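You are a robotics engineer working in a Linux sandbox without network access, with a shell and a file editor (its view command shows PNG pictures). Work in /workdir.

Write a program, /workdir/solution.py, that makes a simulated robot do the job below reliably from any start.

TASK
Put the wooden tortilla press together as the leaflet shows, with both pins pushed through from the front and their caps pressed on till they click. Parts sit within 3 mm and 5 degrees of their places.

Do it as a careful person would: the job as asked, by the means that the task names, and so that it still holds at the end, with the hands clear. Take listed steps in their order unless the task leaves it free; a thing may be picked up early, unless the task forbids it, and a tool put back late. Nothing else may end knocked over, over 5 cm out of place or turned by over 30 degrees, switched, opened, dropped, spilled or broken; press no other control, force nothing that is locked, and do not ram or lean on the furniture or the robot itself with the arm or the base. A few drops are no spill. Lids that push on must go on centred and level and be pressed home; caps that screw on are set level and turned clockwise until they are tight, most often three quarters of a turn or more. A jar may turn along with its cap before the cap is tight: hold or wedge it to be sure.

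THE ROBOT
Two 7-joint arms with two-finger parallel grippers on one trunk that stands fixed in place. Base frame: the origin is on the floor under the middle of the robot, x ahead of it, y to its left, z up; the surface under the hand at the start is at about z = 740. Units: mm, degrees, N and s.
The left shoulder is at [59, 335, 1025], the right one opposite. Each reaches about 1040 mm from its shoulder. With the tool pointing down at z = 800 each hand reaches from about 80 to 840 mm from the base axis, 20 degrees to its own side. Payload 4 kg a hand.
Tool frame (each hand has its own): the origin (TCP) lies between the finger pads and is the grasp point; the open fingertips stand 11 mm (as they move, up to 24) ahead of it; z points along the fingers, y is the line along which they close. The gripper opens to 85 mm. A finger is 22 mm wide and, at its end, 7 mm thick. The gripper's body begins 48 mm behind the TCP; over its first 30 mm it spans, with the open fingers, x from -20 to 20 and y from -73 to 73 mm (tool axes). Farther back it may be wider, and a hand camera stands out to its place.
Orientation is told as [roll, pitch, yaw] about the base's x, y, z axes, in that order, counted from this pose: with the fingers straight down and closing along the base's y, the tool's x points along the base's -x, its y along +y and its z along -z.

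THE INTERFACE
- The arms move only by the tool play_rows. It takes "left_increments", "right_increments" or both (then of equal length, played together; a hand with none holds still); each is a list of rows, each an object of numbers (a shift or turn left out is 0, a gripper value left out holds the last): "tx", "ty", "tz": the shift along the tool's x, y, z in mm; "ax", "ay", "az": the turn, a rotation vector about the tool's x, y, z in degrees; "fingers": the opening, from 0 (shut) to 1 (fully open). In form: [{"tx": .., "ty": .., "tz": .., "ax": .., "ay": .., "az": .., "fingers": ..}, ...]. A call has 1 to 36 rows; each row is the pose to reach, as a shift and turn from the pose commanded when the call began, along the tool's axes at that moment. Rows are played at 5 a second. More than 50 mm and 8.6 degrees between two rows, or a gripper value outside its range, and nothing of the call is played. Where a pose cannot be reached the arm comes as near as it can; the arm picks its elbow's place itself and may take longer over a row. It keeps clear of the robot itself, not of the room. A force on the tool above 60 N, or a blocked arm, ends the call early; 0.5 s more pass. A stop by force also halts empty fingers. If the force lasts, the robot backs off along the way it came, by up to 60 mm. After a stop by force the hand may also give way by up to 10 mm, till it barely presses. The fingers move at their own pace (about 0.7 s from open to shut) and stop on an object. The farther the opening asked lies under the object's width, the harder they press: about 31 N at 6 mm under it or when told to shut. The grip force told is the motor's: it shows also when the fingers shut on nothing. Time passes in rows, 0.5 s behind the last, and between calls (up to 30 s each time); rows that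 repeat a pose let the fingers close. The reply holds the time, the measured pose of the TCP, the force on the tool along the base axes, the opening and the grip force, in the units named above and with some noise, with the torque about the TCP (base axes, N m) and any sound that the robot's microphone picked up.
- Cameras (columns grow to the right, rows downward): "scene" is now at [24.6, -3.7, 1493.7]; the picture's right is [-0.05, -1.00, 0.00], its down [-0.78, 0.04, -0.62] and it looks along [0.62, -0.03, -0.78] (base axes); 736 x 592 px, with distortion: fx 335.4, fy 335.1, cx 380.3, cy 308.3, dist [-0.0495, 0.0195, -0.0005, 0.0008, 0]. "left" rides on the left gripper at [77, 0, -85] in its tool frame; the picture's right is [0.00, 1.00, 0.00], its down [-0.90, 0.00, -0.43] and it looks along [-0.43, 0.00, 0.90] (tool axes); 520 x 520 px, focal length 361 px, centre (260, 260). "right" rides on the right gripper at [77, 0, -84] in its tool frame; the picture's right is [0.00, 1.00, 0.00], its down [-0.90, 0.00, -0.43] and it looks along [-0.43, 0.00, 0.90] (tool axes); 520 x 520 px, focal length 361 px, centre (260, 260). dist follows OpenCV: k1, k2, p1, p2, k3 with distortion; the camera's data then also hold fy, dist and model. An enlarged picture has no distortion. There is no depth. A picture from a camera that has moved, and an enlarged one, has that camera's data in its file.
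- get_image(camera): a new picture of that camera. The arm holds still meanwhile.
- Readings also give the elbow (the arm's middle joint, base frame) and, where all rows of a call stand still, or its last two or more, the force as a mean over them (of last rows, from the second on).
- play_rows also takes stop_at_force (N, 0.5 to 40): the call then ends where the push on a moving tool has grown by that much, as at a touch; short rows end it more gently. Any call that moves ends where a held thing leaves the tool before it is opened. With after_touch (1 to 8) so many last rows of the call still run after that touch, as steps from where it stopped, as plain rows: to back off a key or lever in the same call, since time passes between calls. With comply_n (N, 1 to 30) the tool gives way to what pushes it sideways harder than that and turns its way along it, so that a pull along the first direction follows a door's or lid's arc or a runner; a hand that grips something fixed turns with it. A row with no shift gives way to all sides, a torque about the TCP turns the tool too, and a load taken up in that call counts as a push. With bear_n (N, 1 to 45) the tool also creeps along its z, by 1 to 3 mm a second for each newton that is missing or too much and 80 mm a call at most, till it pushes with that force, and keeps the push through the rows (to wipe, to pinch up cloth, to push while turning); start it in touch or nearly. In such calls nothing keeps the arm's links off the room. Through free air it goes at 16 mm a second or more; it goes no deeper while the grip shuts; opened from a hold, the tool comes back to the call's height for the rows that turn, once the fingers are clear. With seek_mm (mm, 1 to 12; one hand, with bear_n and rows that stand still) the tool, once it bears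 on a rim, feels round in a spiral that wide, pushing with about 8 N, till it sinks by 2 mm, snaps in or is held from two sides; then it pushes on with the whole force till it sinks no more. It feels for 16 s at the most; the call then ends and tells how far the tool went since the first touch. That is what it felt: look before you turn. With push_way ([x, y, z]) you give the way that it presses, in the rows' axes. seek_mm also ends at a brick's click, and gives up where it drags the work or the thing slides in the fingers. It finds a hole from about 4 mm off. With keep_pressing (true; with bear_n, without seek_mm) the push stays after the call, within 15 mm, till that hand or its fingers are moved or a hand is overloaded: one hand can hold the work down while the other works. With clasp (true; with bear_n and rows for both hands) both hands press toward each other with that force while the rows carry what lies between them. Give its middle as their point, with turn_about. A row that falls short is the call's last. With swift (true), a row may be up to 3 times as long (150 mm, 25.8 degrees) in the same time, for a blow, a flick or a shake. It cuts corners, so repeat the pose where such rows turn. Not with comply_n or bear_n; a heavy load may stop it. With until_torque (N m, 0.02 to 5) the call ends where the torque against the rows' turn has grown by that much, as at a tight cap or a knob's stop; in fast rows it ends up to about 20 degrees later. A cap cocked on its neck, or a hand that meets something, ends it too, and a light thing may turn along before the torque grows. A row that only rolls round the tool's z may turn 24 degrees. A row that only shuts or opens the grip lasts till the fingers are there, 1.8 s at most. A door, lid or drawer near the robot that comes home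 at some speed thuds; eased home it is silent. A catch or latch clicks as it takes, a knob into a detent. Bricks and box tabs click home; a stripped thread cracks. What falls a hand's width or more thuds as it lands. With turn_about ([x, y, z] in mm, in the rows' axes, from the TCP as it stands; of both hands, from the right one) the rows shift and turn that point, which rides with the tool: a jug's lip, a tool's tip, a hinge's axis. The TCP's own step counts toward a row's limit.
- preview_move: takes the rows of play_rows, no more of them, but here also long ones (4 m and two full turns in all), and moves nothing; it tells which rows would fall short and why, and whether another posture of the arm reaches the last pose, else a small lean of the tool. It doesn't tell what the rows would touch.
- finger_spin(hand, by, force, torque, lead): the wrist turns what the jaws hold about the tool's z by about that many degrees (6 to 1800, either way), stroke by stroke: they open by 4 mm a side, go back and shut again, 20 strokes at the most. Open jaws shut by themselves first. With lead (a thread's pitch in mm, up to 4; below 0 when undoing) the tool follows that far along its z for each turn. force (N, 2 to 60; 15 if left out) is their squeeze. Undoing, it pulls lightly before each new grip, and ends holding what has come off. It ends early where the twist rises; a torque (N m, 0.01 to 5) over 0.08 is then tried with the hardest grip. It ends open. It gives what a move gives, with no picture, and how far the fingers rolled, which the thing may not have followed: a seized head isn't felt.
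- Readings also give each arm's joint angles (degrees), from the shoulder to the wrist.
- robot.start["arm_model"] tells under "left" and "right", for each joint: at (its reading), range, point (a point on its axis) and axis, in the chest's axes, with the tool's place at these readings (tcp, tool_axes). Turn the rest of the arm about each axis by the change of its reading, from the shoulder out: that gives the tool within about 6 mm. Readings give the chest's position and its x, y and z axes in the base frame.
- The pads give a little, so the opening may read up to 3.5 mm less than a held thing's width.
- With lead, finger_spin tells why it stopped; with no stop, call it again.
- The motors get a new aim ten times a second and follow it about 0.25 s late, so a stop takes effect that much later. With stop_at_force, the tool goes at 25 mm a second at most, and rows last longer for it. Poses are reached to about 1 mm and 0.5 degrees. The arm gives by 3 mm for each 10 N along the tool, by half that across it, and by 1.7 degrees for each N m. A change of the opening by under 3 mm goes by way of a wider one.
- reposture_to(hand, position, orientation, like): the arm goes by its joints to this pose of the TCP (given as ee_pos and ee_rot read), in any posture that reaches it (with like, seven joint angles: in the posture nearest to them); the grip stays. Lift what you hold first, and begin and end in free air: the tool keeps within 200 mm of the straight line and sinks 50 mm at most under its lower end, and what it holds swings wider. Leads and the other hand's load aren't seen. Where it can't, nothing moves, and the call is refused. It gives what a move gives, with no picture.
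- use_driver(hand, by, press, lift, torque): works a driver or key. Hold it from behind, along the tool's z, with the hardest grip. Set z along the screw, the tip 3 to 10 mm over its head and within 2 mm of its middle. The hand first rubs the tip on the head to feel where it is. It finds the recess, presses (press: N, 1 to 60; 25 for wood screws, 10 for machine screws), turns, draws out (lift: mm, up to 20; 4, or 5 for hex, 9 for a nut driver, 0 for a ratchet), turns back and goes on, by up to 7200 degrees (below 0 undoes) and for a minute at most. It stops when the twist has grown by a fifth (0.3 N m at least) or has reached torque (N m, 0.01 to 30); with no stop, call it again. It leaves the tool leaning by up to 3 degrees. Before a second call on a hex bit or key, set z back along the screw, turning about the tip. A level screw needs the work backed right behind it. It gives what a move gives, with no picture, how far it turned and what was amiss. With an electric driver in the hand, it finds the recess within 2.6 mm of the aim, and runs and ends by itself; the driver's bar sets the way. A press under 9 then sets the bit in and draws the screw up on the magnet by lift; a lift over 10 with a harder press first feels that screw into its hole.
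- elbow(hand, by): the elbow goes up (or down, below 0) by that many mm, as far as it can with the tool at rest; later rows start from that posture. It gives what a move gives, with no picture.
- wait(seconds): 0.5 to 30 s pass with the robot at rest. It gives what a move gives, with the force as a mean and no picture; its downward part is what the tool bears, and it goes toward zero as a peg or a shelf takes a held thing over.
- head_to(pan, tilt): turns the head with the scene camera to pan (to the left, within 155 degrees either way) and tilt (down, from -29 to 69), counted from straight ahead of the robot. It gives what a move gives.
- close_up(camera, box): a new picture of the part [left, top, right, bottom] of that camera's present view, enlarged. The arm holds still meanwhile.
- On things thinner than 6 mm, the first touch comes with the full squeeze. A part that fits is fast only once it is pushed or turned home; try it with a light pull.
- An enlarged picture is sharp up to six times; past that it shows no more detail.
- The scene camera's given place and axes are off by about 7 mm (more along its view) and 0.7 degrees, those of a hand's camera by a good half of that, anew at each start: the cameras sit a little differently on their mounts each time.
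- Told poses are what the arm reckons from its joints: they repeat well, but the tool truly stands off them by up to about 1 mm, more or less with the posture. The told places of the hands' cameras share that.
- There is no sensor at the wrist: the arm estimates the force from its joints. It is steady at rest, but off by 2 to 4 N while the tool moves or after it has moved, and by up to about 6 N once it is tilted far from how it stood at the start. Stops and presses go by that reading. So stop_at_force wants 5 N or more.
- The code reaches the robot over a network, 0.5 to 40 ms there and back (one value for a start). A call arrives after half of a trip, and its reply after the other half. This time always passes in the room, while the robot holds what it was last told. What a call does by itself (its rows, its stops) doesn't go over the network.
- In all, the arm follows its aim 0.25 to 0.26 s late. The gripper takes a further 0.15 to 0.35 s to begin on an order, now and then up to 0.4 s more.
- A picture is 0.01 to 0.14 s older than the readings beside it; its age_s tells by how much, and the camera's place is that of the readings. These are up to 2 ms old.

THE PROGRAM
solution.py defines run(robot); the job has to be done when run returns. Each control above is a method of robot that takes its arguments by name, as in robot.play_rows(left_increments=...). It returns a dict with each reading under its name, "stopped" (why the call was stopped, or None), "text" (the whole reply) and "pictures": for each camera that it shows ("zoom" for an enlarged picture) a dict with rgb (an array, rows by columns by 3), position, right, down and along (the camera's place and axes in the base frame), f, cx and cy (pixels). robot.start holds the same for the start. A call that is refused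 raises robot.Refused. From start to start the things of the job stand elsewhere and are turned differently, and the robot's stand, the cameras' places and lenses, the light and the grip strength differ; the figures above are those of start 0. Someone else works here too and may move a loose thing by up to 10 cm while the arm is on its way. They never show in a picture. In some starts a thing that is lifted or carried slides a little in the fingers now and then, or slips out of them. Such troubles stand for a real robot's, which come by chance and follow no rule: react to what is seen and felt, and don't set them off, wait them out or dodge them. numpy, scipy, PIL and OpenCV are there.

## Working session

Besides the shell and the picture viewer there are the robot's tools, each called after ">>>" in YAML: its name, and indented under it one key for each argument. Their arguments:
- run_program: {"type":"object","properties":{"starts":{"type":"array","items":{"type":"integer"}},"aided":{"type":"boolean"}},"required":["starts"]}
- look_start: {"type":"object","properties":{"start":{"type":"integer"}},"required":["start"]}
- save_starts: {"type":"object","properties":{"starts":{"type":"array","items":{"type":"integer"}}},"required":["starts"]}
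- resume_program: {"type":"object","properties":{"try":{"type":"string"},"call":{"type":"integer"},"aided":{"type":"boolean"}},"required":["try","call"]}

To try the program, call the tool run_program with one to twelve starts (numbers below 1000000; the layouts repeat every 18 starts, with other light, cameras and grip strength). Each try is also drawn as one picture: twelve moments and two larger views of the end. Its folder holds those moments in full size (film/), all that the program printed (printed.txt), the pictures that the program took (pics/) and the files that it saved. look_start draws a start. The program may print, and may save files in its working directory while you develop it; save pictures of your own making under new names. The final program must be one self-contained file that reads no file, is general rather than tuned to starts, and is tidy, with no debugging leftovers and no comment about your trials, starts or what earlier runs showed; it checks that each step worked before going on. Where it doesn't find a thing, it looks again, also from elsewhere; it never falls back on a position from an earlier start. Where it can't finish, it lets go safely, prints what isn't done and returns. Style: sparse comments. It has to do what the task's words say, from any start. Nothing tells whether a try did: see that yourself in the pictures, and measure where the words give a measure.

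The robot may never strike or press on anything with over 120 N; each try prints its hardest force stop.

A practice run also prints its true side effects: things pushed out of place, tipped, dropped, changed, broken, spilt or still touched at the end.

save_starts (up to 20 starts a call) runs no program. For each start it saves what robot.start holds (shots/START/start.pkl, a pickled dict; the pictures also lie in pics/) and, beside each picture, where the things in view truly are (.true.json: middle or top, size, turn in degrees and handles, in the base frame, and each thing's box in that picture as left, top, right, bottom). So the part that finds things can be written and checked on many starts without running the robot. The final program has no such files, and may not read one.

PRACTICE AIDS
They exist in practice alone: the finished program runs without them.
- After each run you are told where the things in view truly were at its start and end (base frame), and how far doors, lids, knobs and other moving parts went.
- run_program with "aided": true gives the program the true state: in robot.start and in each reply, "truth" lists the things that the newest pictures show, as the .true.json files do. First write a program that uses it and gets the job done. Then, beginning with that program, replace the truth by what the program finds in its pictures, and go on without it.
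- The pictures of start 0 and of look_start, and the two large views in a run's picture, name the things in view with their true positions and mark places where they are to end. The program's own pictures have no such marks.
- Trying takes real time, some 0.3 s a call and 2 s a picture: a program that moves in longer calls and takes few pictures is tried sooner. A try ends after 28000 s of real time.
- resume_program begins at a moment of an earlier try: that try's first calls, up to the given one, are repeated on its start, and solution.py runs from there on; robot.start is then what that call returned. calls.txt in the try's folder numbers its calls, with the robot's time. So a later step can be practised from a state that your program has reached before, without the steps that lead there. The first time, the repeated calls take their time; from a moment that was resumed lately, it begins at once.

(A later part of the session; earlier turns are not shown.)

```bash
cd /workdir/dev; cat f_bench.py g_plan.py
```

```text
# ---------------------------------------------------------------- knowing where things are

# How far a pose may be off, in mm along and degrees about x, y and z.
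ON_TABLE = (12, 12, 1, 0.2, 0.2, 12)
ROUGHLY = (12, 12, 8, 1, 1, 12)
ANYHOW = (12, 12, 8, 12, 12, 12)
IN_HAND = (3, 0.5, 3, 0.6, 6, 0.6)
NUDGED = (4, 4, 0.4, 0.1, 0.1, 2)
IN_SEAT = (2, 2, 1.5, 1.2, 1.2, 1.2)
ARM_ERROR = (0.3, 0.3, 0.3, 0.04, 0.04, 0.04)
SCENE_ERROR = (1, 1, 1.5, 0.04, 0.04, 0.1)
MOUNT_ERROR = (6, 6, 9, 0.7, 0.7, 0.7)


class Thing:
    """A thing on the table (no parent), in a hand or seated on the base; `local` is None while it is lost."""

    def __init__(self, kind):
        self.kind, self.parent, self.local = kind, None, None
        self.last_seen, self.tumbled = None, False

    @property
    def pose(self):
        return self.local if self.parent is None else self.parent.pose @ self.local

    @property
    def middle(self):
        return carry(self.pose, self.kind.shape.middle)

    @property
    def corners(self):
        return carry(self.pose, self.kind.shape.corners)

    def put(self, pose, parent=None):
        self.parent, self.local = parent, pose if parent is None else inv(parent.pose) @ pose

    def lose(self):
        if self.local is not None:
            self.last_seen = self.middle
        self.parent, self.local, self.tumbled = None, None, bool(self.kind.grips)


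def levelled(kind, pose):
    """The pose put flat on the table, with its place and heading kept."""
    x, y, _ = carry(pose, kind.shape.middle)
    lying = min((R @ S for R in kind.lyings for S in kind.alike), key=lambda R: np.linalg.norm(R[2, :3] - pose[2, :3]))
    T = turn(Z, heading((pose @ inv(lying))[:3, 0])) @ lying @ shift(*-kind.shape.middle)
    return shift(x, y, TABLE - carry(T, kind.shape.corners)[:, 2].min()) @ T


def unrolled(pose):
    """The same pose of a round thing, with its y axis level."""
    return pose @ turn(X, np.degrees(np.arctan2(-pose[2, 1], pose[2, 2])))


def nearest_alike(kind, pose, like):
    if kind.round:
        D = inv(pose) @ like
        return pose @ turn(X, np.degrees(np.arctan2(D[2, 1] - D[1, 2], D[1, 1] + D[2, 2])))
    return min((pose @ S for S in kind.alike), key=lambda T: apart(T, like)[1])


def cube(point, half):
    return np.asarray(point) + box(*[(-half, half)] * 3)


class Bench:
    """The things on the table, and the looks that keep their poses true."""

    def __init__(self, robot):
        self.link = Link(robot)
        self.hands = [Hand(self.link, "left", 1), Hand(self.link, "right", -1)]
        self.scene = Camera(self.link, "scene")
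        self.things = [Thing(kind) for kind in (BASE, LID, REST, LEVER, LEAFLET, POST, POST, BLOCK, BLOCK, PIN, PIN, CAP, CAP)]
        self.base, _, self.rest, _, self.leaflet = self.things[:5]
        self.table, self.calibrated = None, False

    def other(self, hand):
        return self.hands[hand is self.hands[0]]

    def known(self, *but):
        return [thing for thing in self.things if thing.local is not None and thing not in but]

    def bodies(self, *but):
        return [(thing.kind.shape, thing.pose) for thing in self.known(*but)]

    def tall(self):
        return [(TRUNK, SAME)] + [(LEAFLET.shape, thing.pose) for thing in self.known() if thing is self.leaflet]

    def look(self, camera, points=None):
        view = camera.shoot(points)
        view.screens = [body for hand in self.hands for body in hand.bodies()[:1 if hand is camera.hand else None]]
        LOG.view(self, view)  #DEV
        return view

    def measure(self, views, spreads, guesses=None, reach=5.0, jitters=None, camera=None):
        """Fits things, with what is seated on them, to the views; `poses` of the result holds their new local poses.

        Each view may be off by its jitter, and the mount of `camera` is measured too if that is given.
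        """
        starts = {thing: (guesses or {}).get(thing, thing.local) for thing in spreads}
        pivots = {thing: (0, 0, 12) if thing.parent in self.hands else carry(starts[thing], thing.kind.shape.middle)
                  for thing in spreads}
        shown = list(spreads) + [thing for thing in self.known(*spreads) if thing.parent in spreads]
        tools = {hand: hand.pose for hand in self.hands}

        def poses(x):
            return {thing: about(pivots[thing], nudge(v)) @ starts[thing] for thing, v in zip(spreads, x.reshape(-1, 6))}

        def layout(x):
            local, errors = poses(x), x.reshape(-1, 6)[len(spreads):]
            frames = {None: SAME, self.base: local.get(self.base, self.base.local), **tools}
            bodies = [(thing.kind.shape, frames[thing.parent] @ local.get(thing, thing.local)) for thing in shown]
            return [(view.told @ view.camera.mount @ nudge(errors[-1] + error), bodies) for view, error in zip(views, errors)]

        spread = [*spreads.values(), *(jitters or [np.zeros(6)] * len(views)), MOUNT_ERROR if camera else np.zeros(6)]
        fit = Fit(views, layout, np.hstack(spread), self.bodies(*shown), reach)
        fit.poses = poses(fit.x)
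        fit.mount = camera and camera.mount @ nudge(fit.x[-6:])
        return fit

    def adopt(self, fit):
        for thing, local in fit.poses.items():
            thing.local = local
        LOG.fit(self, fit)  #DEV

    def outline_table(self, view):
        blue = paint_maps(view, self.scene.white)["table"] > 0
        labels = cv2.connectedComponents(blue.astype(np.uint8))[1]
        pixels = view.project(box(np.arange(350, 800, 10), np.arange(-400, 400, 10), (TABLE,)))
        u, v = pixels[view.inside(pixels)].astype(int).T
        top = np.argwhere(labels == 1 + np.bincount(labels[v, u], minlength=2)[1:].argmax())[:, ::-1]
        rim = view.at_height(cv2.convexHull(top.astype(np.int32))[:, 0], TABLE)
        self.table = Solid(np.vstack([rim + 900 * Z, rim - 900 * Z]))

    def evidence(self, view, thing):
        """The paint maps, blanked where the robot or another thing accounts for them."""
        view.pose = view.told @ view.camera.mount
        maps = paint_maps(view, view.camera.white)
        blank = silhouette(view, solids_of(view.screens), 3)
        if view.camera is self.scene:
            top = Solid(np.vstack([self.table.points * (1, 1, 0) + z * Z for z in (TABLE - 1, TABLE)]))
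            maps["any"] *= silhouette(view, [(top, SAME)])
        for other in self.known(thing):
            for solid, paint in other.kind.pieces[:len(other.kind.shape.solids)]:
                covered = silhouette(view, [(solid, other.pose)], 2)
                if paint == "any":
                    blank |= covered
                for name in {paint, "any"}:
                    maps[name][covered] = 0
        return {name: np.where(blank, 0, m) for name, m in maps.items()}

    def agreement(self, view, thing, pose):
        """How well the colours bear out this pose (-1 to 1), and the share of the thing that is in sight."""
        maps = paint_maps(view, view.camera.white)
        eye, values, seen = view.pose[:3, 3], [], []
        for solid, paint in thing.kind.pieces[:len(thing.kind.shape.solids)]:
            blend = np.random.default_rng(0).dirichlet(np.full(len(solid.points), 1.5 / len(solid.points)), 60)
            points = carry(pose, blend @ solid.points)
            pixels = view.project(points)
            shown = view.inside(pixels) & ((points - eye) @ view.pose[:3, 2] > 15)
            shown &= ~hidden(points, eye, view.screens, 4) & ~hidden(points, eye, self.bodies(thing), -1)
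            u, v = pixels[shown].round().astype(int).T
            values += list(np.max([maps[name][v, u] for name in {paint, thing.kind.pieces[-1][1]}], 0))
            seen += list(shown)
        return np.sum(values) / max(len(values), 5), np.mean(seen)

    def floors(self, thing):
        """Heights that the thing may lie on, each with a test for the points over it."""
        others = [other for other in self.known(thing) if other.parent not in self.hands]
        flat = [other for other in others if other.kind in (BASE, LID, REST)]

        def over(other, grid, z):
            return other.kind.shape.solids[0].gap(carry(inv(other.pose), grid * (1, 1, 0) + z * Z))

        def free(grid):
            return np.all([self.table.gap(grid) < 0] + [over(other, grid, TABLE + 5) > 0 for other in flat], 0)

        yield TABLE, free
        for other in flat if thing.tumbled or thing.kind.round else ():
            top = carry(other.pose, other.kind.shape.solids[0].points)[:, 2].max()
            yield top, lambda grid, other=other, top=top: over(other, grid, top - 4) < 0

    def seek(self, thing, views, middle, reach, closer=None):
        """Searches the views round a point and fits the likeliest poses, on `closer` views if given."""
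        kind, found = thing.kind, []
        for view in views:
            maps = self.evidence(view, thing)
            for lying in kind.lyings if thing.tumbled else kind.lyings[:1]:
                for floor, allowed in self.floors(thing):
                    found += search(view, maps, kind, lying, floor, np.asarray(middle, float), reach, allowed)
        guesses = []
        for score, pose in sorted(found, key=lambda pair: -pair[0]):
            gaps = [apart(T @ shift(*kind.shape.middle), nearest_alike(kind, pose, T) @ shift(*kind.shape.middle))
                    for _, T in guesses]
            if score > 0.5 * max(pair[0] for pair in guesses[:1] or [(0,)]) and all(d > 15 or a > 20 for d, a in gaps):
                guesses.append((score, pose))
            if len(guesses) == (12 if thing.tumbled else 7):
                break
        best, parent, thing.parent = None, thing.parent, None
        for score, pose in guesses:
            fit = self.measure(closer or views, {thing: self.freedom(thing)}, {thing: pose}, max(5, kind.shape.radius / 12))
            fit.merit = fit.quality + 0.5 * score
            LOG.verbose and LOG.note('   try', round(score, 2), round(fit.quality, 2), fit.x[:6], [np.round(self.agreement(v, thing, fit.poses[thing]), 2) for v in fit.views], self.plausible(thing, fit))  #DEV
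            if fit.quality > (0.3 if kind is LEAFLET else 0.5) and self.plausible(thing, fit) and (best is None or fit.merit > best.merit):
                best = fit
        LOG.note('seek', kind.name, len(found), [round(g[0], 2) for g in guesses], best and round(best.quality, 2))  #DEV
        if best is None:
            thing.parent = parent
            return False
        if thing.local is not None and parent is None:
            best.poses[thing] = nearest_alike(kind, best.poses[thing], thing.local)
        self.adopt(best)
        return True

    def freedom(self, thing):
        if thing.tumbled:
            return ANYHOW
        if not self.calibrated or thing.kind is LEAFLET:
            return ROUGHLY
        return (12, 12, 1.5, 2, 2, 12) if thing.kind.round else ON_TABLE

    def plausible(self, thing, fit):
        """Whether the fitted pose shows the thing's colours and is not inside another thing."""
        pose = fit.poses[thing]
        looks = np.array([self.agreement(view, thing, pose) for view in fit.views])
        apart_enough = all(clearance(thing.kind.shape, pose, *body) > -6 for body in self.bodies(thing))
        return apart_enough and looks[:, 0] @ looks[:, 1] > 0.35 * looks[:, 1].sum()

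    def confirm(self, thing, views):
        """Refines a loose thing's pose, searching its surroundings if it has been moved."""
        guess = thing.local if thing.tumbled or thing.kind.round else levelled(thing.kind, thing.local)
        fit = self.measure(views, {thing: self.freedom(thing)}, {thing: guess}, 8)
        if fit.quality > 0.72 and self.plausible(thing, fit):
            self.adopt(fit)
            return True
        LOG.fit(self, fit, 'rejected')  #DEV
        return self.seek(thing, views, thing.middle, 130)

    def review(self, view):
        """Notices loose things that are not where they were; finds them again or marks them as lost."""
        view.pose = view.told @ view.camera.mount
        for thing in self.known():
            if thing.parent is None and thing.kind is not LEAFLET:
                agreement, seen = self.agreement(view, thing, thing.pose)
                small = thing.kind.shape.radius * view.pixels_per_mm(thing.middle) < 25 and thing.kind.round
                if seen > 0.5 and agreement < 0.1 and not small:
                    LOG.note('review: missing', thing.kind.name, agreement, seen)  #DEV
                    if not self.seek(thing, [view], thing.middle, 130):
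                        thing.lose()

    def tiles(self):
        """Enlarged scene pictures that together show the table."""
        return [self.look(self.scene, box((270, 950), (y - 230, y + 230), (TABLE, TABLE + 60))) for y in (380, 30, -320)]

    def survey(self, things):
        """Finds these things as they were laid out."""
        whole = self.look(self.scene)
        self.scene.white = table_colour(whole)
        self.outline_table(whole)
        tiles = self.tiles()
        for thing in things:
            views = tiles if thing.kind in (BLOCK, POST) else [whole]
            self.seek(thing, views, (650, 50, TABLE), 700, [whole] if thing.kind is LEAFLET else tiles)

    def stock_rest(self):
        """Expects the pins and caps in the cradles of their rest."""
        for kind, cradles in CRADLES.items() if self.rest.local is not None else ():
            for thing, cradle in zip([thing for thing in self.things if thing.kind is kind], cradles):
                thing.put(self.rest.pose @ cradle)


# ---------------------------------------------------------------- planning

CRUISE = TABLE + 140
PARK = np.array([-72, 4.5, 3.6, 95.5, 0, 80, 135.0])

# A leg is a chain of tool poses from a stance out into free air, with the arm's postures along it.
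Leg = namedtuple("Leg", "poses postures")
Stance = namedtuple("Stance", "cost tool empty laden backing", defaults=(None, None))
Plan = namedtuple("Plan", "cost thing hand grip source target onward", defaults=(None,))


def tilt(tool):
    return np.degrees(np.arccos(np.clip(-tool[2, 2], -1, 1)))


def lowest(tool, width, load=None):
    balls = hand_balls(width)
    z = (carry(tool, balls[:, :3])[:, 2] - balls[:, 3]).min()
    return min(z, carry(tool @ load[1], load[0].corners)[:, 2].min() - 3) if load else z


def aloft(hand, tool, width, load=None):
    """The tool raised over all the parts, and drawn in a little so as to stay within reach."""
    inward = unit((hand.arm.shoulder - tool[:3, 3]) * (1, 1, 0))
    return shift(*(max(0.0, CRUISE - lowest(tool, width, load)) * (Z + 0.3 * inward))) @ tool


def crowding(shapes, tools, bodies):
    """A cost for how near (shape, pose in the tool, margin) triples come to the table and to the bodies."""
    gaps = np.full(len(bodies) + 1, 12.0)
    for T, (shape, local, margin) in itertools.product(tools, shapes):
        pose = T @ local
        gaps[-1] = min(gaps[-1], carry(pose, shape.corners)[:, 2].min() - TABLE - margin)
        for i, body in enumerate(bodies):
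            extra = margin + 12 * (body[0] is LEAFLET.shape)
            gaps[i] = clearance(shape, pose, *body, gaps[i] + extra) - extra
        if gaps.min() < 1.2:
            return np.inf
    return 0.5 * ((1 - gaps / 12) ** 2).sum()


def hand_shapes(width):
    return [(gripper(round(width)), SAME, 0), (WRIST, SAME, 7)]


def ball_gaps(balls, bodies=(), other=None):
    """The least gap between an arm's balls and each body, and then another arm's balls."""
    centres, radii = balls
    gaps = [(shape.gap(carry(inv(T), centres)) - radii).min() for shape, T in bodies]
    if other:
        between = cdist(centres.reshape(-1, 3), other[0].reshape(-1, 3))
        gaps.append((between - np.tile(radii, len(centres))[:, None] - np.tile(other[1], len(other[0]))).min())
    return np.array(gaps)


def ease(hand, tool):
    """The least that it can cost to hold the tool like this."""
    postures = hand.arm.postures(tool) if tilt(tool) < 78 else ()
    return hand.arm.strain(postures).min() + 0.5 * (tilt(tool) / 45) ** 2 if len(postures) else np.inf


def stances(hand, tool, ways):
    """Stances at the tool pose from which the arm can follow each of the ways, the easiest first."""
    postures = hand.arm.postures(tool)
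    for q in postures[np.argsort(hand.arm.strain(postures))[:7]] if len(postures) else ():
        legs = []
        for poses in ways:
            chain = hand.arm.follow(q, [tool, *tween([tool, *poses], 45)])
            if chain is None or ball_gaps(hand.balls(chain), [(TRUNK, SAME)])[0] < 10:
                break
            legs.append(Leg(poses, chain))
        else:
            strain = hand.arm.strain(np.vstack([leg.postures for leg in legs]))
            yield Stance((strain[0] + strain.max()) / 2 + 0.5 * (tilt(tool) / 45) ** 2, tool, *legs)


class Site:
    """A pose at which a part is taken or left, and the shifts that lead it from there into free air."""

    def __init__(self, bench, thing, pose, way=(40 * Z,), taken=False, level=False, seat=None):
        kind = thing.kind
        self.bench, self.kind, self.way, self.seat = bench, kind, way, seat
        self.spare = 16 if taken else 8
        self.bodies = bench.bodies(thing)
        self.loose = [(other.kind.shape, other.pose) for other in bench.known(thing, bench.base, bench.rest)
                      if other.parent is None]
        pose = unrolled(pose) if kind.round else pose
        self.poses = [pose @ S for S in kind.alike] if seat or kind.round and not level else [pose]
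        self.leans = (0, 7, -7, 14, -14) if taken and not level and kind in (LID, LEVER) else (0,)
        self.options, self.stance, self.backings = map(functools.cache, (self.options, self.stance, self.backings))

    def options(self, hand, grip):
        """(Least cost, part pose, lean) for a grip, the cheapest first."""
        out = [(ease(hand, pose @ grip.pose @ turn(X, lean)) + abs(lean) / 5, pose, lean)
               for pose in self.poses for lean in self.leans]
        return sorted((option for option in out if option[0] < np.inf), key=lambda option: option[0])

    def least(self, hand, grip):
        return min((option[0] for option in self.options(hand, grip.lead)), default=np.inf)

    def stance(self, hand, grip):
        best = None
        for least, pose, lean in self.options(hand, grip.lead):
            if best and least > best.cost - 0.1:
                break
            stance = self.try_out(hand, grip, pose, pose @ grip.pose @ turn(X, lean))
            if stance and (not best or stance.cost + abs(lean) / 5 < best.cost):
                best = stance._replace(cost=stance.cost + abs(lean) / 5)
        return best

    def try_out(self, hand, grip, pose, tool):
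        opening, load = grip.width + self.spare, (self.kind.shape, inv(grip.pose))
        empty, laden = [tool @ shift(0, 0, -70)], [shift(*offset) @ tool for offset in self.way]
        empty.append(aloft(hand, empty[-1], opening))
        laden.append(aloft(hand, laden[-1], grip.width, load))
        cost = crowding(hand_shapes(grip.width), [tool, *tween([tool, *laden], 25)], self.bodies)
        if cost < np.inf:
            cost = max(cost, crowding(hand_shapes(opening), [tool, *tween([tool, *empty], 18)], self.bodies))
        if cost == np.inf or min(clearance(shape, tool, self.kind.shape, pose) - margin
                                 for shape, _, margin in hand_shapes(grip.width + 12)) < 1:
            return None
        if self.seat:
            cost += crowding([(*load, 0)], tween([tool, *laden], 25), self.loose)
            cost += self.blindness(hand, grip, shift(*self.way[self.seat.hover]) @ tool)
        for stance in stances(hand, tool, (empty, laden)) if cost < np.inf else ():
            if self.seat and self.kind is CAP:
                backing = self.backing(hand, grip, stance)
                if backing is None:
                    continue
                stance = stance._replace(backing=backing, cost=stance.cost + backing.cost)
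            return stance._replace(cost=stance.cost + cost)
        return None

    def blindness(self, hand, grip, tool):
        """A cost if the hand's camera can't see the part's leading end from here."""
        eye, pose = tool @ hand.camera.seat, tool @ inv(grip.pose)
        spots = carry(pose, self.kind.key)
        shown = hand.camera.first.inside(hand.camera.first.project(spots, eye), 25)
        shown &= ~hidden(spots, eye[:3, 3], [(gripper(grip.width), tool), (self.kind.shape, pose), *self.bodies], -0.5)
        return 2.0 * (1 - min(1.0, 2 * shown.mean()))

    def backing(self, hand, grip, stance):
        """The other hand's best stance behind the pin's head that keeps clear of this one."""
        other = self.bench.other(hand)
        balls = hand.balls(np.vstack([stance.empty.postures, stance.laden.postures]), grip.width + self.spare)
        for backing in self.backings(other):
            gap = ball_gaps(other.balls(backing.empty.postures[:2], 0), other=balls)[0]
            if gap > 15:
                return backing._replace(cost=backing.cost + max(0.0, 1 - gap / 50))
        return None

    def backings(self, hand):
        """Stances in which the shut fingertips touch the head of the pin that is to be capped."""
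        head = self.poses[0] @ shift(-CAP_DEPTH - 22, 0, 2)
        tip, out = box((-11, 11), (-7, 7), (fingertip(0),)), []
        for bearing, slope, roll in itertools.product(range(-60, 61, 30), range(15, 76, 15), range(0, 360, 90)):
            way = turn(Z, bearing) @ turn(Y, -slope) @ turn(Z, roll) @ DOWN
            corners = carry(way, tip)
            tool = head @ shift(*-corners[corners[:, 0] > corners[:, 0].max() - 1].mean(0)) @ way
            back = shift(*(-22 * head[:3, 0])) @ tool
            poses = [back, back @ shift(0, 0, -50), aloft(hand, back @ shift(0, 0, -50), 0)]
            if ease(hand, tool) < np.inf:
                cost = crowding(hand_shapes(0), [shift(*(-3 * head[:3, 0])) @ tool, *tween([tool, *poses], 22)],
                                [body for body in self.bodies if body[0] is not PIN.shape]) + (bearing / 60) ** 2
                found = itertools.islice(stances(hand, tool, [poses]), 3) if cost < np.inf else ()
                out += [stance._replace(cost=stance.cost + cost) for stance in found]
        return sorted(out, key=lambda stance: stance.cost)


def seat_site(bench, thing, seat):
    base = bench.base.pose
    return Site(bench, thing, base @ seat.pose, np.array(seat.way) @ base[:3, :3].T, seat=seat)


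def best_plan(thing, holds, source, target, setbacks, limit=np.inf):
    """The cheapest of the (hand, grip) pairs that suits both sites, if it is under the limit."""
    options, best = [], None
    for hand, grip in holds:
        extra = grip.cost + 1.5 * setbacks[hand, grip.lead]
        if source.least(hand, grip) + extra < limit:
            options.append((source.least(hand, grip) + target.least(hand, grip) + extra, extra, hand, grip))
    for least, extra, hand, grip in sorted(options, key=lambda option: option[0]):
        if least >= limit - 0.3:
            break
        start = source.stance(hand, grip)
        end = start and start.cost + target.least(hand, grip) + extra < limit and target.stance(hand, grip)
        if end and start.cost + end.cost + extra < limit:
            limit = start.cost + end.cost + extra
            best = Plan(limit, thing, hand, grip, start, end)
    return best


def spare_poses(bench, thing):
    """Poses on free parts of the table to put a thing down at, the handiest first."""
    kind, bodies, given = thing.kind, bench.bodies(thing), []
    grid = box(np.arange(300, 800, 25), np.arange(-525, 526, 25), (TABLE,))
    margin = 60 if kind.round else 22
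    for spot, yaw in itertools.product(grid[np.argsort(np.linalg.norm(grid - (440, 0, 0), axis=1))],
                                       range(0, 180 if kind in (BLOCK, POST) else 360, 45)):
        if all(yaw != turned or np.linalg.norm(spot - place) > 110 for place, turned in given):
            pose = levelled(kind, shift(*spot) @ turn(Z, yaw) @ shift(*-kind.shape.middle))
            if (bench.table.gap(carry(pose, kind.shape.corners)).max() < -margin
                    and all(clearance(kind.shape, pose, *body, margin + 1) > margin for body in bodies)):
                given.append((spot, yaw))
                yield pose


def plan_transfer(bench, thing, source, target, setbacks):
    """A plan that takes the thing to the target, or else to a place from which it can go on."""
    holds = list(itertools.product(bench.hands, thing.kind.grips))
    best = best_plan(thing, holds, source, target, setbacks)
    limit, tried = best.cost - 3 if best else np.inf, 0
    for pose in spare_poses(bench, thing) if limit > 6 else ():
        onward = best_plan(thing, holds, Site(bench, thing, pose, taken=True, level=True), target, setbacks, limit - 1)
        first = onward and best_plan(thing, holds, source, Site(bench, thing, pose, level=True), setbacks,
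                                     limit - onward.cost)
        if first:
            limit = first.cost + onward.cost
            best = first._replace(cost=limit + 3, onward=onward)
        tried += best is not None
        if tried == 16:
            break
    return best


def vantages(bench, hand, point, distance):
    """(Cost, posture, tool) triples with which the hand's camera looks at the point from over all the parts."""
    out = []
    for slant, roll in itertools.product([0 * X, *(a * turn(Z, b)[:3, 0] for a in (22, 42) for b in range(0, 360, 60))],
                                         range(0, 360, 40)):
        tool = shift(*point) @ turn(slant) @ turn(Z, roll) @ DOWN @ shift(0, 0, -distance) @ inv(hand.camera.seat)
        tool = aloft(hand, tool, hand.width)
        postures = hand.arm.postures(tool)
        if len(postures) and tilt(tool) < 55:
            strain = hand.arm.strain(postures)
            q = postures[strain.argmin()]
            if ball_gaps(hand.balls(q[None]), bench.tall()).min() > 35:
                out.append((strain.min() + 0.5 * (tilt(tool) / 45) ** 2, q, tool))
    return out


def route(bench, hand, goal):
    """Postures that lead to the goal over all the parts, clear of the leaflet, the trunk and the other arm."""
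    start, other = hand.joints, bench.other(hand)
    theirs = other.balls(other.joints[None], load=other.burden())

    def gaps(postures):
        centres, radii = balls = hand.balls(postures, load=hand.burden())
        return np.r_[ball_gaps(balls, bench.tall(), theirs) - 35, (centres[..., 2] - radii).min() - CRUISE + 12]

    def free(a, b):
        return (gaps(np.linspace(a, b, int(np.abs(b - a).max() / 3) + 3)) >= wanted).all()

    def swings(a, b):
        path = hand.arm.forward(np.linspace(a, b, 15))[0][:, :3, 3]
        off = np.linalg.norm(path - np.linspace(path[0], path[-1], 15), axis=1).max()
        if off < 170 and path[:, 2].min() > min(path[0, 2], path[-1, 2]) - 35:
            return [b]
        return swings(a, (a + b) / 2) + swings((a + b) / 2, b)

    wanted = np.minimum(0, gaps(np.array([start, goal])) - 5)
    if free(start, goal):
        return swings(start, goal)
    chance, found = np.random.default_rng(0), []
    for spread in np.linspace(4, 40, 500):
        via = start + (goal - start) * np.sort(chance.uniform(0.1, 0.9, (1 + (spread > 20), 1)), 0)
        via += chance.normal(0, spread, 7) * (1, 0.7, 1, 0.7, 1, 0.7, 1)
        stops = [start, *via, goal]
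        if hand.arm.room(via).min() > 6 and (gaps(via) >= wanted).all() and all(map(free, stops, stops[1:])):
            found.append(stops)
            if len(found) == 4:
                break
    if not found:
        raise Trouble(f"the {hand.name} arm has no free way")
    stops = min(found, key=lambda stops: np.linalg.norm(np.diff(stops, axis=0), axis=1).sum())
    return [q for a, b in itertools.pairwise(stops) for q in swings(a, b)]
```

```bash
cd /workdir/dev; cat h_job.py; cat d_kin.py
```

```text
# ---------------------------------------------------------------- the job

def moved(kind, pose, before):
    """Whether a thing is so far from where it was that plans made round it are void."""
    pose = nearest_alike(kind, pose, before)
    return np.linalg.norm(carry(pose, kind.shape.corners) - carry(before, kind.shape.corners), axis=1).max() > 9


def misfit(seat, pose):
    """By how many mm along the base's axes, and by how many degrees, a pose on the base is off the seat."""
    return pose[:3, 3] - seat.pose[:3, 3], apart(pose, nearest_alike(seat.kind, seat.pose, pose))[1]


def sits(seat, pose):
    offset, angle = misfit(seat, pose)
    return (np.abs(offset) < (2, 16 if seat.kind is PIN else 2.5, 2)).all() and angle < (6 if seat.kind is CAP else 3.5)


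class Fitting:
    """The moves that bring a held part from over its seat into it; offsets are in the base's axes."""

    def __init__(self, job, hand, seat, goal):
        self.job, self.hand, self.seat, self.goal = job, hand, seat, goal
        self.hover = np.array(seat.way[seat.hover], float)

    def aim(self, offset):
        return self.job.base.pose @ shift(*offset) @ self.goal @ inv(self.hand.load.local)

    def offset(self):
        return misfit(self.seat, inv(self.job.base.pose) @ self.hand.load.pose)[0]

    def go(self, *offsets, pace=2.5, touch=None):
        hand = self.hand
        inside = np.linalg.norm(offsets[-1]) < np.linalg.norm(self.hover) - 5
        hand.escape = [self.aim(offset) for offset in self.seat.way[0 if inside else self.seat.hover:]]
        hand.escape.append(aloft(hand, hand.escape[-1], hand.width, hand.burden()))
        stopped = hand.move(*map(self.aim, offsets), pace=pace, touch=touch)
        LOG.note('   go', np.array(offsets[-1], float), 'at', self.offset(), 'F', hand.force @ self.job.base.pose[:3, :3], stopped)  #DEV
        return stopped

    def approach(self):
        if self.go(*self.seat.way[self.seat.hover:][::-1], pace=5, touch=12):
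            raise Trouble(f"something is in the way of the {self.seat.name}")

    def line_up(self):
        """Hovers before the seat till a look shows the part well in line."""
        for _ in range(3):
            self.job.gauge(self.hand)
            error = np.linalg.norm(self.offset() - self.hover)
            self.go(self.hover)
            if error < 3:
                break

    def sink(self):
        """Lowers a block or post into its mortise."""
        self.approach()
        for dx, dy in ((0, 0), (0, 0), (1.5, 0), (-1.5, 0), (0, 1.5), (0, -1.5)):
            self.line_up()
            self.go((dx, dy, 25), (dx, dy, -2), touch=11)
            if 1.5 < self.offset()[2] < 19:
                self.go((0, 0, -2), pace=2, touch=14)
            if self.offset()[2] < 1.5:
                return
            self.go(self.hover, pace=6)
        raise Trouble(f"the {self.seat.name} would not go into its mortise")

    def lay(self):
        """Lowers the lid or the lever between its cheeks and brings its bore in line with theirs."""
        self.approach()
        for dy in (0, 0, 1, -1):
            self.line_up()
            x, _, top = self.hover
            sweep = [(x, dy + side, top - drop) for side, drop in ((0, 0), (0, 8.5), (1.4, 9), (-1.4, 9.5), (0, 10))]
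            self.go(*sweep, (x, 0, 2.5), touch=12)
            self.job.gauge(self.hand)
            if abs(self.offset()[2] - 2.5) < 3:
                self.go((0, 0, 2), (0, 0, -1), pace=2, touch=9)
                return
            self.hand.move(shift(0, 0, self.hover[2]) @ self.hand.pose, pace=6)
        raise Trouble(f"the {self.seat.name} would not go between its cheeks")

    def pin(self):
        """Pushes a pin through the bores, looking after each stage: a blocked pin only slides the press."""
        self.approach()
        self.line_up()
        asides = [(0, 0), (0, 0), (0, 1.5), (0, -1.5), (1.5, 0), (-1.5, 0)]
        for stage in (-84, -64, -22, 0.7):
            for dx, dz in asides:
                start = self.offset()[1]
                self.go((dx, start, dz), (dx, stage, dz), touch=14)
                self.job.gauge(self.hand)
                if self.offset()[1] > stage - 2.5:
                    break
                self.go(self.offset() - 9 * Y)
            else:
                raise Trouble(f"the {self.seat.name} would not go through")

    def cap(self, backing):
        """Presses a cap on till it clicks, while the other hand backs the pin's head."""
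        job, other, link = self.job, self.job.bench.other(self.hand), self.hand.link
        behind, *way = (job.base.pose @ T for T in backing)
        other.escape = way
        if other.move(*way[1::-1], pace=5, touch=12):
            raise Trouble("something is in the way behind the pin")
        other.move(behind, pace=2, touch=10)
        self.approach()
        for dx, dz in ((0, 0), (0, 0), (0, 1.5), (0, -1.5), (1.5, 0), (-1.5, 0)):
            self.line_up()
            clicks, pushed = link.clicks, 0
            self.go((dx, 16, dz), (dx, 0, dz), touch=16)
            while link.clicks == clicks and pushed < 14:
                pushed += 3.5
                self.hand.move(shift(*(-3.5 * job.base.pose[:3, 1])) @ self.hand.pose, pace=1.5)
                LOG.note('   push', pushed, 'at', self.offset(), 'F', self.hand.force @ job.base.pose[:3, :3])  #DEV
            self.hand.move(shift(*(pushed * job.base.pose[:3, 1])) @ self.hand.pose, pace=3)
            if link.clicks > clicks:
                return
            self.go(self.hover)
        raise Trouble(f"the {self.seat.name} did not click")


class Job:
    def __init__(self, robot):
        self.bench = Bench(robot)
        self.base, self.hands = self.bench.base, self.bench.hands
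        self.filled, self.setbacks = {}, Counter()
        self.begun, self.hold = None, None

    # ------------------------------------------------------------ getting about

    def travel(self, hand, posture, tool=None):
        if np.abs(posture - hand.joints).max() > 2:
            *stops, _ = route(self.bench, hand, posture)
            for stop in stops:
                hand.swing(stop)
            hand.swing(posture, tool)

    def enter(self, hand, leg):
        self.travel(hand, leg.postures[-1], leg.poses[-1])

    def park(self, *hands):
        for hand in hands:
            if np.linalg.norm(hand.pose[:3, 3] - hand.arm.tool_at(PARK)[:3, 3]) > 40:
                self.travel(hand, np.r_[PARK[:6], np.clip(hand.joints[6], -140, 140)])

    def leave(self, hand):
        """Takes the hand's way out into free air."""
        poses, hand.escape = hand.escape, []
        if poses:
            hand.move(*poses, pace=22)

    def let_go(self, hand, parent=None):
        thing, width = hand.load, hand.grip.width + 8
        thing.put(thing.pose, parent)
        hand.open_to(width)
        back = hand.pose @ shift(0, 0, -70)
        hand.escape = [back, aloft(hand, back, width)]
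        hand.move(hand.pose @ shift(0, 0, -22), pace=7)
        self.leave(hand)

    # ------------------------------------------------------------ getting ready

    def calibrate(self, hand):
        """Measures the mount of a hand's camera from unlike views of the base."""
        bench, views, tools = self.bench, [], []
        self.park(bench.other(hand))
        for distance in (320, 200, 320, 200):
            def price(vantage):
                cost, posture, tool = vantage
                novelty = min((apart(tool, T)[1] for T in tools), default=0)
                return cost + np.abs(posture - hand.joints).max() / 120 - min(novelty, 90) / 35

            options = vantages(bench, hand, self.base.pose[:3, 3], distance)
            if not options:
                raise Trouble(f"the {hand.name} camera can't be brought over the base")
            _, posture, tool = min(options, key=price)
            self.travel(hand, posture, tool)
            views.append(bench.look(hand.camera))
            tools.append(tool)
            if len(views) == 1 and not bench.seek(self.base, views, self.base.middle, 140):
                raise Trouble(f"the {hand.name} camera did not see the base")
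        fit = bench.measure(views, {self.base: (12, 12, 0.5, 0.1, 0.1, 3)}, {self.base: levelled(BASE, self.base.pose)},
                            14, [ARM_ERROR] * 4, hand.camera)
        LOG.note('calibrated', hand.name, fit.x[-6:], fit.doubt[-6:], fit.x[6:-6].reshape(-1, 6).std(0))  #DEV
        if (fit.hits < 0.5 * fit.count).any():
            LOG.fit(bench, fit, 'rejected')  #DEV
            raise Trouble(f"the {hand.name} camera's views of the base disagree")
        bench.adopt(fit)
        hand.camera.mount = fit.mount

    def calibrate_scene(self):
        bench, true = self.bench, self.base.pose
        view = bench.look(bench.scene, cube(true[:3, 3], 130))
        if not bench.seek(self.base, [view], self.base.middle, 60):
            raise Trouble("the scene camera did not see the base")
        seen = self.base.pose
        self.base.put(true)
        if apart(seen, true)[0] > 45:
            raise Trouble("the base was moved while the cameras were measured")
        bench.scene.mount = inv(view.told) @ true @ inv(seen) @ view.told @ bench.scene.mount
        fit = bench.measure([view], {self.base: np.zeros(6)}, reach=3, camera=bench.scene)
        bench.scene.mount = fit.mount
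        LOG.note('calibrated scene', step_between(SAME, fit.mount), fit.doubt[-6:], fit.quality)  #DEV

    def prepare(self):
        bench = self.bench
        bench.calibrated = False
        self.park(*self.hands)
        bench.survey([self.base, bench.leaflet])
        if self.base.local is None:
            raise Trouble("the base was not found")
        for hand in self.hands:
            self.calibrate(hand)
        self.park(*self.hands)
        self.calibrate_scene()
        bench.calibrated = True
        bench.survey([thing for thing in bench.things if thing is not self.base and not thing.kind.round])
        bench.stock_rest()
        self.choose_front()

    def choose_front(self):
        """The base is alike at both ends: its front is the side towards the robot, or else the handier side."""
        true = self.base.pose
        facing = true[:2, 1] @ unit(true[:2, 3])
        if abs(facing) < 0.3:
            facing = -true[1, 1]
        self.base.put(true @ turn(Z, 180 * (facing < 0)))

    # ------------------------------------------------------------ finding and taking parts

    def find(self, thing):
        """Looks for a lost thing: round where it was, all over the table, and then from the hands."""
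        bench = self.bench
        self.park(*self.hands)
        spots = [self.base.pose[:3, 3] + (110, 0, 0), *box((400, 700), (-350, 0, 350), (TABLE,))]
        if thing.last_seen is not None:
            spots.insert(0, np.r_[thing.last_seen[:2], TABLE + 20])
            reach = 110 + thing.kind.shape.radius
            if bench.seek(thing, [bench.look(bench.scene, cube(spots[0], reach))], spots[0], reach):
                return
        if bench.seek(thing, bench.tiles(), (600, 30, TABLE), 650):
            return
        for spot in spots:
            options = [(*vantage, hand) for hand in self.hands for vantage in vantages(bench, hand, spot, 330)]
            if options:
                _, posture, tool, hand = min(options, key=lambda option: option[0])
                self.park(bench.other(hand))
                self.travel(hand, posture, tool)
                if bench.seek(thing, [bench.look(hand.camera)], spot, 260):
                    return
        raise Trouble(f"a {thing.kind.name} was not found")

    def source(self, thing):
        """The site where a loose thing is taken."""
        pose, axes = inv(self.base.pose) @ thing.pose, self.base.pose[:3, :3]
        for seat in SEATS:
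            aside = (inv(seat.pose) @ pose)[:3, 3]
            if thing.kind is seat.kind and seat.kind.round and np.linalg.norm(aside[1:]) < 4 and abs(aside[0]) < 94:
                way = np.array(seat.way) + seat.pose[:3, 3] - pose[:3, 3]
                if seat.kind is PIN or abs(aside[0]) < 14:
                    return Site(self.bench, thing, thing.pose, way @ axes.T, taken=True)
        rise = 90 if clearance(thing.kind.shape, pose, BASE.shape, SAME) < 10 else 35
        return Site(self.bench, thing, thing.pose, [rise * Z], taken=True)

    def take(self, plan):
        """Looks at the thing from above and grips it; tells whether things were still as planned."""
        bench, (_, thing, hand, grip, stance, *_) = self.bench, plan
        self.park(bench.other(hand))
        hand.open_to(grip.width + 16)
        self.enter(hand, stance.empty)
        planned = {other: other.pose for other in bench.known()}
        bench.review(bench.look(bench.scene))
        if thing.local is not None and apart(thing.pose, planned[thing])[0] < 60:
            view = bench.look(hand.camera, cube(thing.middle, thing.kind.shape.radius + 16))
            if not bench.confirm(thing, [view]):
                thing.lose()
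        if any(other.local is None or moved(other.kind, other.pose, pose) for other, pose in planned.items()):
            LOG.note('things changed')  #DEV
            return False
        change = nearest_alike(thing.kind, thing.pose, planned[thing]) @ inv(planned[thing])
        hand.escape = [change @ T for T in stance.empty.poses]
        hand.move(hand.escape[0], pace=20)
        if hand.move(change @ stance.tool, pace=5, touch=12):
            raise Trouble(f"the fingers met something on the way to the {thing.kind.name}")
        hand.seize(thing, grip)
        hand.escape = [change @ T for T in stance.laden.poses]
        return True

    def cradled(self, thing):
        rest = self.bench.rest
        return thing.kind is CAP and rest.local is not None and any(
            np.linalg.norm(thing.pose[:3, 3] - (rest.pose @ cradle)[:3, 3]) < 12 for cradle in CRADLES[CAP])

    def uncradle(self, cap):
        """A cradle lets the fingers reach only the top half of a cap, so the cap is slid out of it first."""
        site = Site(self.bench, cap, cap.pose, [5 * Z], taken=True, level=True)
        plan = best_plan(cap, itertools.product(self.hands, SHALLOW_GRIPS), site, site, self.setbacks)
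        if plan is None:
            raise Trouble("no hand reaches the cap")
        self.hold = plan.hand, plan.grip.lead
        if self.take(plan):
            hand, tool, ahead = plan.hand, plan.hand.pose, 25 * cap.pose[:3, 0] * (1, 1, 0)
            hand.move(shift(0, 0, 1.5) @ tool, shift(*ahead + 1.5 * Z) @ tool, shift(*ahead) @ tool, pace=4)
            self.let_go(hand)

    def put_down(self, hand, stance):
        thing = hand.load
        self.enter(hand, stance.laden)
        hand.escape = stance.laden.poses
        hand.move(shift(0, 0, 14) @ stance.tool, pace=15)
        hand.move(shift(0, 0, -1) @ stance.tool, pace=2, touch=8)
        self.let_go(hand)
        thing.tumbled = False

    # ------------------------------------------------------------ fitting parts

    def press_views(self, hand, scene=True):
        bench = self.bench
        views = [bench.look(hand.camera)]
        if scene:
            views.append(bench.look(bench.scene, carry(self.base.pose, box((-150, 150), (-90, 90), (-30, 70)))))
        return views, [ARM_ERROR, SCENE_ERROR][:len(views)]

    def gauge(self, hand, scene=True):
        """Measures where the base stands and how the load lies in the fingers."""
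        bench, thing = self.bench, hand.load
        views, jitters = self.press_views(hand, scene)
        spreads = {self.base: NUDGED, thing: IN_HAND}
        fit = bench.measure(views, spreads, None, 5, jitters)
        if fit.share[0] < 0.5:
            LOG.fit(bench, fit, 'rejected')  #DEV
            if not scene:
                return self.gauge(hand)
            if not bench.seek(self.base, [bench.look(bench.scene)], self.base.middle, 140, views):
                raise Trouble("the base is not where it was")
            fit = bench.measure(views, spreads, None, 5, jitters)
        down = unit(hand.pose[2, :3] * (-1, 0, -1))
        slips = [(slide, 0) for slide in (4, 9, 15, 22)]
        slips += itertools.product((0, 8, 16), (7, -7, 16, -16, 28, -28))
        for slide, swing in slips:
            if fit.share[1] > (0.65 if swing else 0.93):
                break
            guess = shift(*(slide * down)) @ about((0, 0, 12), turn(Y, swing)) @ thing.local
            rival = bench.measure(views, spreads, {self.base: fit.poses[self.base], thing: guess}, 4 + 2 * bool(swing), jitters)
            if rival.share[1] > fit.share[1] + 0.04 and rival.hits[:, 1].sum() > 0.9 * fit.hits[:, 1].sum():
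                LOG.note('   slip', slide, swing, fit.share[1], rival.share[1])  #DEV
                fit = rival
        if fit.share[1] < 0.45:
            LOG.fit(bench, fit, 'rejected')  #DEV
            if not scene:
                return self.gauge(hand)
            raise Trouble(f"the {thing.kind.name} could not be made out in the fingers")
        bench.adopt(fit)

    def install(self, hand, seat, stance):
        """Carries the load to its seat, fits it, lets go and checks how it sits."""
        thing = hand.load
        for _ in range(3):
            planned = self.base.pose
            if stance.backing:
                self.bench.other(hand).open_to(0)
                self.enter(self.bench.other(hand), stance.backing.empty)
            self.enter(hand, stance.laden)
            self.gauge(hand, scene=False)
            if not moved(BASE, self.base.pose, planned):
                break
            stance = seat_site(self.bench, thing, seat).stance(hand, hand.grip)
            if stance is None:
                raise Trouble(f"the {seat.name} can no longer be reached with this grip")
        else:
            raise Trouble("the base keeps moving")
        fitting = Fitting(self, hand, seat, inv(planned) @ stance.tool @ inv(hand.grip.pose))
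        if stance.backing:
            fitting.cap([inv(planned) @ T for T in (stance.backing.tool, *stance.backing.empty.poses)])
        else:
            {LID: fitting.lay, LEVER: fitting.lay, PIN: fitting.pin}.get(seat.kind, fitting.sink)()
        self.let_go(hand, self.base)
        self.leave(self.bench.other(hand))
        self.verify(hand, thing, seat)

    def verify(self, hand, thing, seat):
        views, jitters = self.press_views(hand)
        fit = max((self.bench.measure(views, {self.base: NUDGED, thing: IN_SEAT}, {thing: thing.local @ shift(-out)}, 5, jitters)
                   for out in ((0, 5, 10, 15) if seat.kind is PIN else (0,))), key=lambda fit: fit.share[1])
        self.bench.adopt(fit)
        LOG.note('VERIFY', seat.name, *misfit(seat, thing.local), fit.share[1])  #DEV
        if fit.share[1] < 0.4 and fit.count[:, 1].sum() > 15:
            thing.lose()
            raise Trouble(f"the {seat.name} is not in its seat")
        if not sits(seat, thing.local):
            thing.put(thing.pose)
            thing.tumbled = True
            raise Trouble(f"the {seat.name} does not sit right")
        self.filled[seat.name] = thing

    def advance(self, seat):
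        """Takes one step towards filling the seat."""
        bench = self.bench
        parts = [thing for thing in bench.things if thing.kind is seat.kind and thing.parent is None]
        for thing in parts:
            if thing.local is None:
                self.find(thing)
        parts = ([thing for thing in parts if thing.tumbled or thing is self.begun] or parts)
        if all(map(self.cradled, parts)):
            self.begun = min(parts, key=lambda cap: abs(cap.middle[1]))
            return self.uncradle(self.begun)
        plans = [plan_transfer(bench, thing, self.source(thing), seat_site(bench, thing, seat), self.setbacks)
                 for thing in parts if not self.cradled(thing)]
        plan = min(filter(None, plans), key=lambda plan: plan.cost, default=None)
        if plan is None:
            raise Trouble(f"there is no way to bring the {seat.name} to its seat")
        LOG.note('PLAN', seat.name, plan.hand.name, plan.cost, 'tilts', tilt(plan.source.tool), tilt(plan.target.tool), 'grip', plan.grip.pose[:3, 3], plan.grip.pose[:3, 0], 'via' * bool(plan.onward))  #DEV
        self.begun, self.hold = plan.thing, (plan.hand, plan.grip.lead)
        if self.take(plan):
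            self.leave(plan.hand)
            if plan.onward:
                self.put_down(plan.hand, plan.target)
            else:
                self.install(plan.hand, seat, plan.target)

    # ------------------------------------------------------------ setbacks

    def unload(self, hand):
        """Puts what the hand holds down on a free part of the table."""
        thing = hand.load
        grip = Grip(inv(thing.local), hand.grip.width)
        for pose in spare_poses(self.bench, thing):
            stance = Site(self.bench, thing, pose).stance(hand, grip)
            if stance:
                return self.put_down(hand, stance)
        raise Trouble(f"there is no room to put the {thing.kind.name} down")

    def recover(self):
        """Gets the hands clear and empty, and looks at what has changed."""
        bench = self.bench
        for hand in sorted(self.hands, key=lambda hand: hand.load is None):
            self.leave(hand)
            if lowest(hand.pose, hand.width, hand.burden()) < CRUISE - 15:
                hand.move(aloft(hand, hand.pose, hand.width, hand.burden()), pace=20)
        for hand in self.hands:
            if hand.load:
                self.park(bench.other(hand))
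                self.unload(hand)
        self.park(*self.hands)
        if bench.calibrated:
            bench.review(bench.look(bench.scene))

    def run(self):
        steps, ready = Counter(), False
        while len(self.filled) < len(SEATS):
            seat = next(seat for seat in SEATS if seat.name not in self.filled)
            steps[seat.name] += 1
            if steps[seat.name] > 12:
                break
            try:
                if not ready:
                    self.prepare()
                    ready = True
                self.advance(seat)
            except Trouble as trouble:
                print(f"Setback with the {seat.name}: {trouble}.")
                LOG.note('TROUBLE', trouble)  #DEV
                self.setbacks[self.hold] += 1
                for _ in range(3):
                    try:
                        self.recover()
                        break
                    except Trouble as further:
                        LOG.note('TROUBLE in recovery', further)  #DEV
        self.park(*self.hands)
        missing = [seat.name for seat in SEATS if seat.name not in self.filled]
        print("Not done: " + ", ".join(missing) + "." if missing else "The press is assembled.")


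def run(robot):
    Job(robot).run()

# ---------------------------------------------------------------- arm postures

def spin(axes, angles):
    """Rotation matrices for arrays of unit axes and angles in radians."""
    return Rotation.from_rotvec(axes * angles[:, None]).as_matrix()


class Arm:
    """Kinematics of one arm: a shoulder, an elbow and a wrist of three joints."""

    def __init__(self, model, chest, side):
        self.side = side
        self.at = np.array(model["at"], float)
        self.range = np.array(model["range"], float)
        self.points = carry(chest, model["point"])
        self.axes = unit(np.array(model["axis"], float) @ chest[:3, :3].T)
        tool = shift(*model["tcp"])
        tool[:3, :3] = Rotation.from_matrix(np.array(model["tool_axes"], float).T).as_matrix()
        self.tool = chest @ tool
        (straight,), (points,), (axes,) = self.forward(np.zeros((1, 7)))
        self.signs = np.sign([axes[i, 1 if i % 2 else 2] for i in range(7)])
        self.straight = straight[:3, :3]
        self.shoulder = points[1]
        self.upper, self.fore = points[3, 2] - points[1, 2], points[5, 2] - points[3, 2]
        self.hand = straight[2, 3] - points[5, 2]

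    def forward(self, q):
        """Tool poses, joint points and joint axes for rows of joint angles."""
        R, p = np.tile(np.eye(3), (len(q), 1, 1)), np.zeros((len(q), 3))
        points, axes = np.zeros((2, len(q), 7, 3))
        for i in range(7):
            points[:, i], axes[:, i] = R @ self.points[i] + p, R @ self.axes[i]
            R = R @ spin(self.axes[i], np.radians(q[:, i] - self.at[i]))
            p = points[:, i] - R @ self.points[i]
        T = np.tile(np.eye(4), (len(q), 1, 1))
        T[:, :3, :3], T[:, :3, 3] = R @ self.tool[:3, :3], R @ self.tool[:3, 3] + p
        return T, points, axes

    def tool_at(self, q):
        return self.forward(q[None])[0][0]

    def settle(self, q, goal, rounds=3):
        """The nearest postures that reach the goal, and how far each misses it."""
        for left in range(rounds, -1, -1):
            T, points, axes = self.forward(q)
            twist = Rotation.from_matrix(goal[:3, :3] @ T[:, :3, :3].transpose(0, 2, 1)).as_rotvec()
            miss = np.c_[goal[:3, 3] - T[:, :3, 3], 300 * twist]
            if not left:
                return q, np.linalg.norm(miss, axis=1)
            J = np.concatenate([np.cross(axes, T[:, None, :3, 3] - points), 300 * axes], 2)
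            gain = np.linalg.solve(J.transpose(0, 2, 1) @ J + 100 * np.eye(6), miss[..., None])
            q = q + np.degrees(J @ gain)[..., 0]

    def follow(self, q, poses):
        """Postures along a chain of poses, or None where a joint comes to its end."""
        chain = []
        for T in poses:
            (q,), (miss,) = self.settle(q[None], T, 2)
            if miss > 4 or self.room(q).min() < 2:
                return None
            chain.append(q)
        return np.array(chain)

    def room(self, q):
        return np.minimum(q - self.range[:, 0], self.range[:, 1] - q)

    def postures(self, goal):
        """Postures that about reach the goal, with the elbow at various places."""
        wrist = goal[:3, 3] - self.hand * goal[:3, 2]
        span = np.linalg.norm(wrist - self.shoulder)
        if not abs(self.upper - self.fore) + 20 < span < self.upper + self.fore - 2:
            return np.zeros((0, 7))
        way = (wrist - self.shoulder) / span
        out = (span ** 2 + self.upper ** 2 - self.fore ** 2) / (2 * span)
        up = unit(Z - way * way[2])
        swing = np.radians(np.arange(-96, 97, 12.0))[:, None]
        elbow = out * way + np.sqrt(self.upper ** 2 - out ** 2) * (np.cos(swing) * up + np.sin(swing) * np.cross(way, up))
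        a, R = np.zeros((len(swing), 7)), np.eye(3)[None]
        for i, link in ((0, elbow), (2, span * way - elbow), (4, goal[None, :3, 2])):
            v = (R.transpose(0, 2, 1) @ unit(link)[..., None])[..., 0]
            a[:, i], a[:, i + 1] = np.arctan2(v[:, 1], v[:, 0]), np.arccos(np.clip(v[:, 2], -1, 1))
            R = R @ spin(Z, a[:, i]) @ spin(Y, a[:, i + 1])
        rest = R.transpose(0, 2, 1) @ goal[:3, :3] @ self.straight.T
        a[:, 6] = np.arctan2(rest[:, 1, 0], rest[:, 0, 0])
        for i in (0, 2, 4):
            flipped = a.copy()
            flipped[:, [i, i + 2]] += np.pi
            flipped[:, i + 1] *= -1
            a = np.vstack([a, flipped])
        q = (np.degrees(a) * self.signs + 180) % 360 - 180
        return q[(self.room(q).min(1) > 3) & (q[:, 5] > 8)]

    def strain(self, q):
        """How awkward postures are: joints near their ends, singular, or an elbow low or inward."""
        elbow = self.forward(q)[1][:, 3]
        cost = (np.clip(1 - self.room(q) / (30, 25, 30, 14, 30, 16, 30), 0, 1) ** 2).sum(1) * 3
        cost += 2 * np.clip(1 - np.abs(q[:, 5]) / 30, 0, 1) ** 2 + 2 * np.clip(1 - q[:, 3] / 30, 0, 1) ** 2
        cost += (np.maximum(0, 1330 - elbow[:, 2]) / 250) ** 2
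        cost += (np.maximum(0, 300 - self.side * elbow[:, 1]) / 150) ** 2
        cost += (np.maximum(0, self.side * elbow[:, 1] - 560) / 200) ** 2
        return cost + 0.6 * (q[:, 1] < 0) + 0.3 * (np.abs(q[:, [2, 4]]) / 120).sum(1)
```

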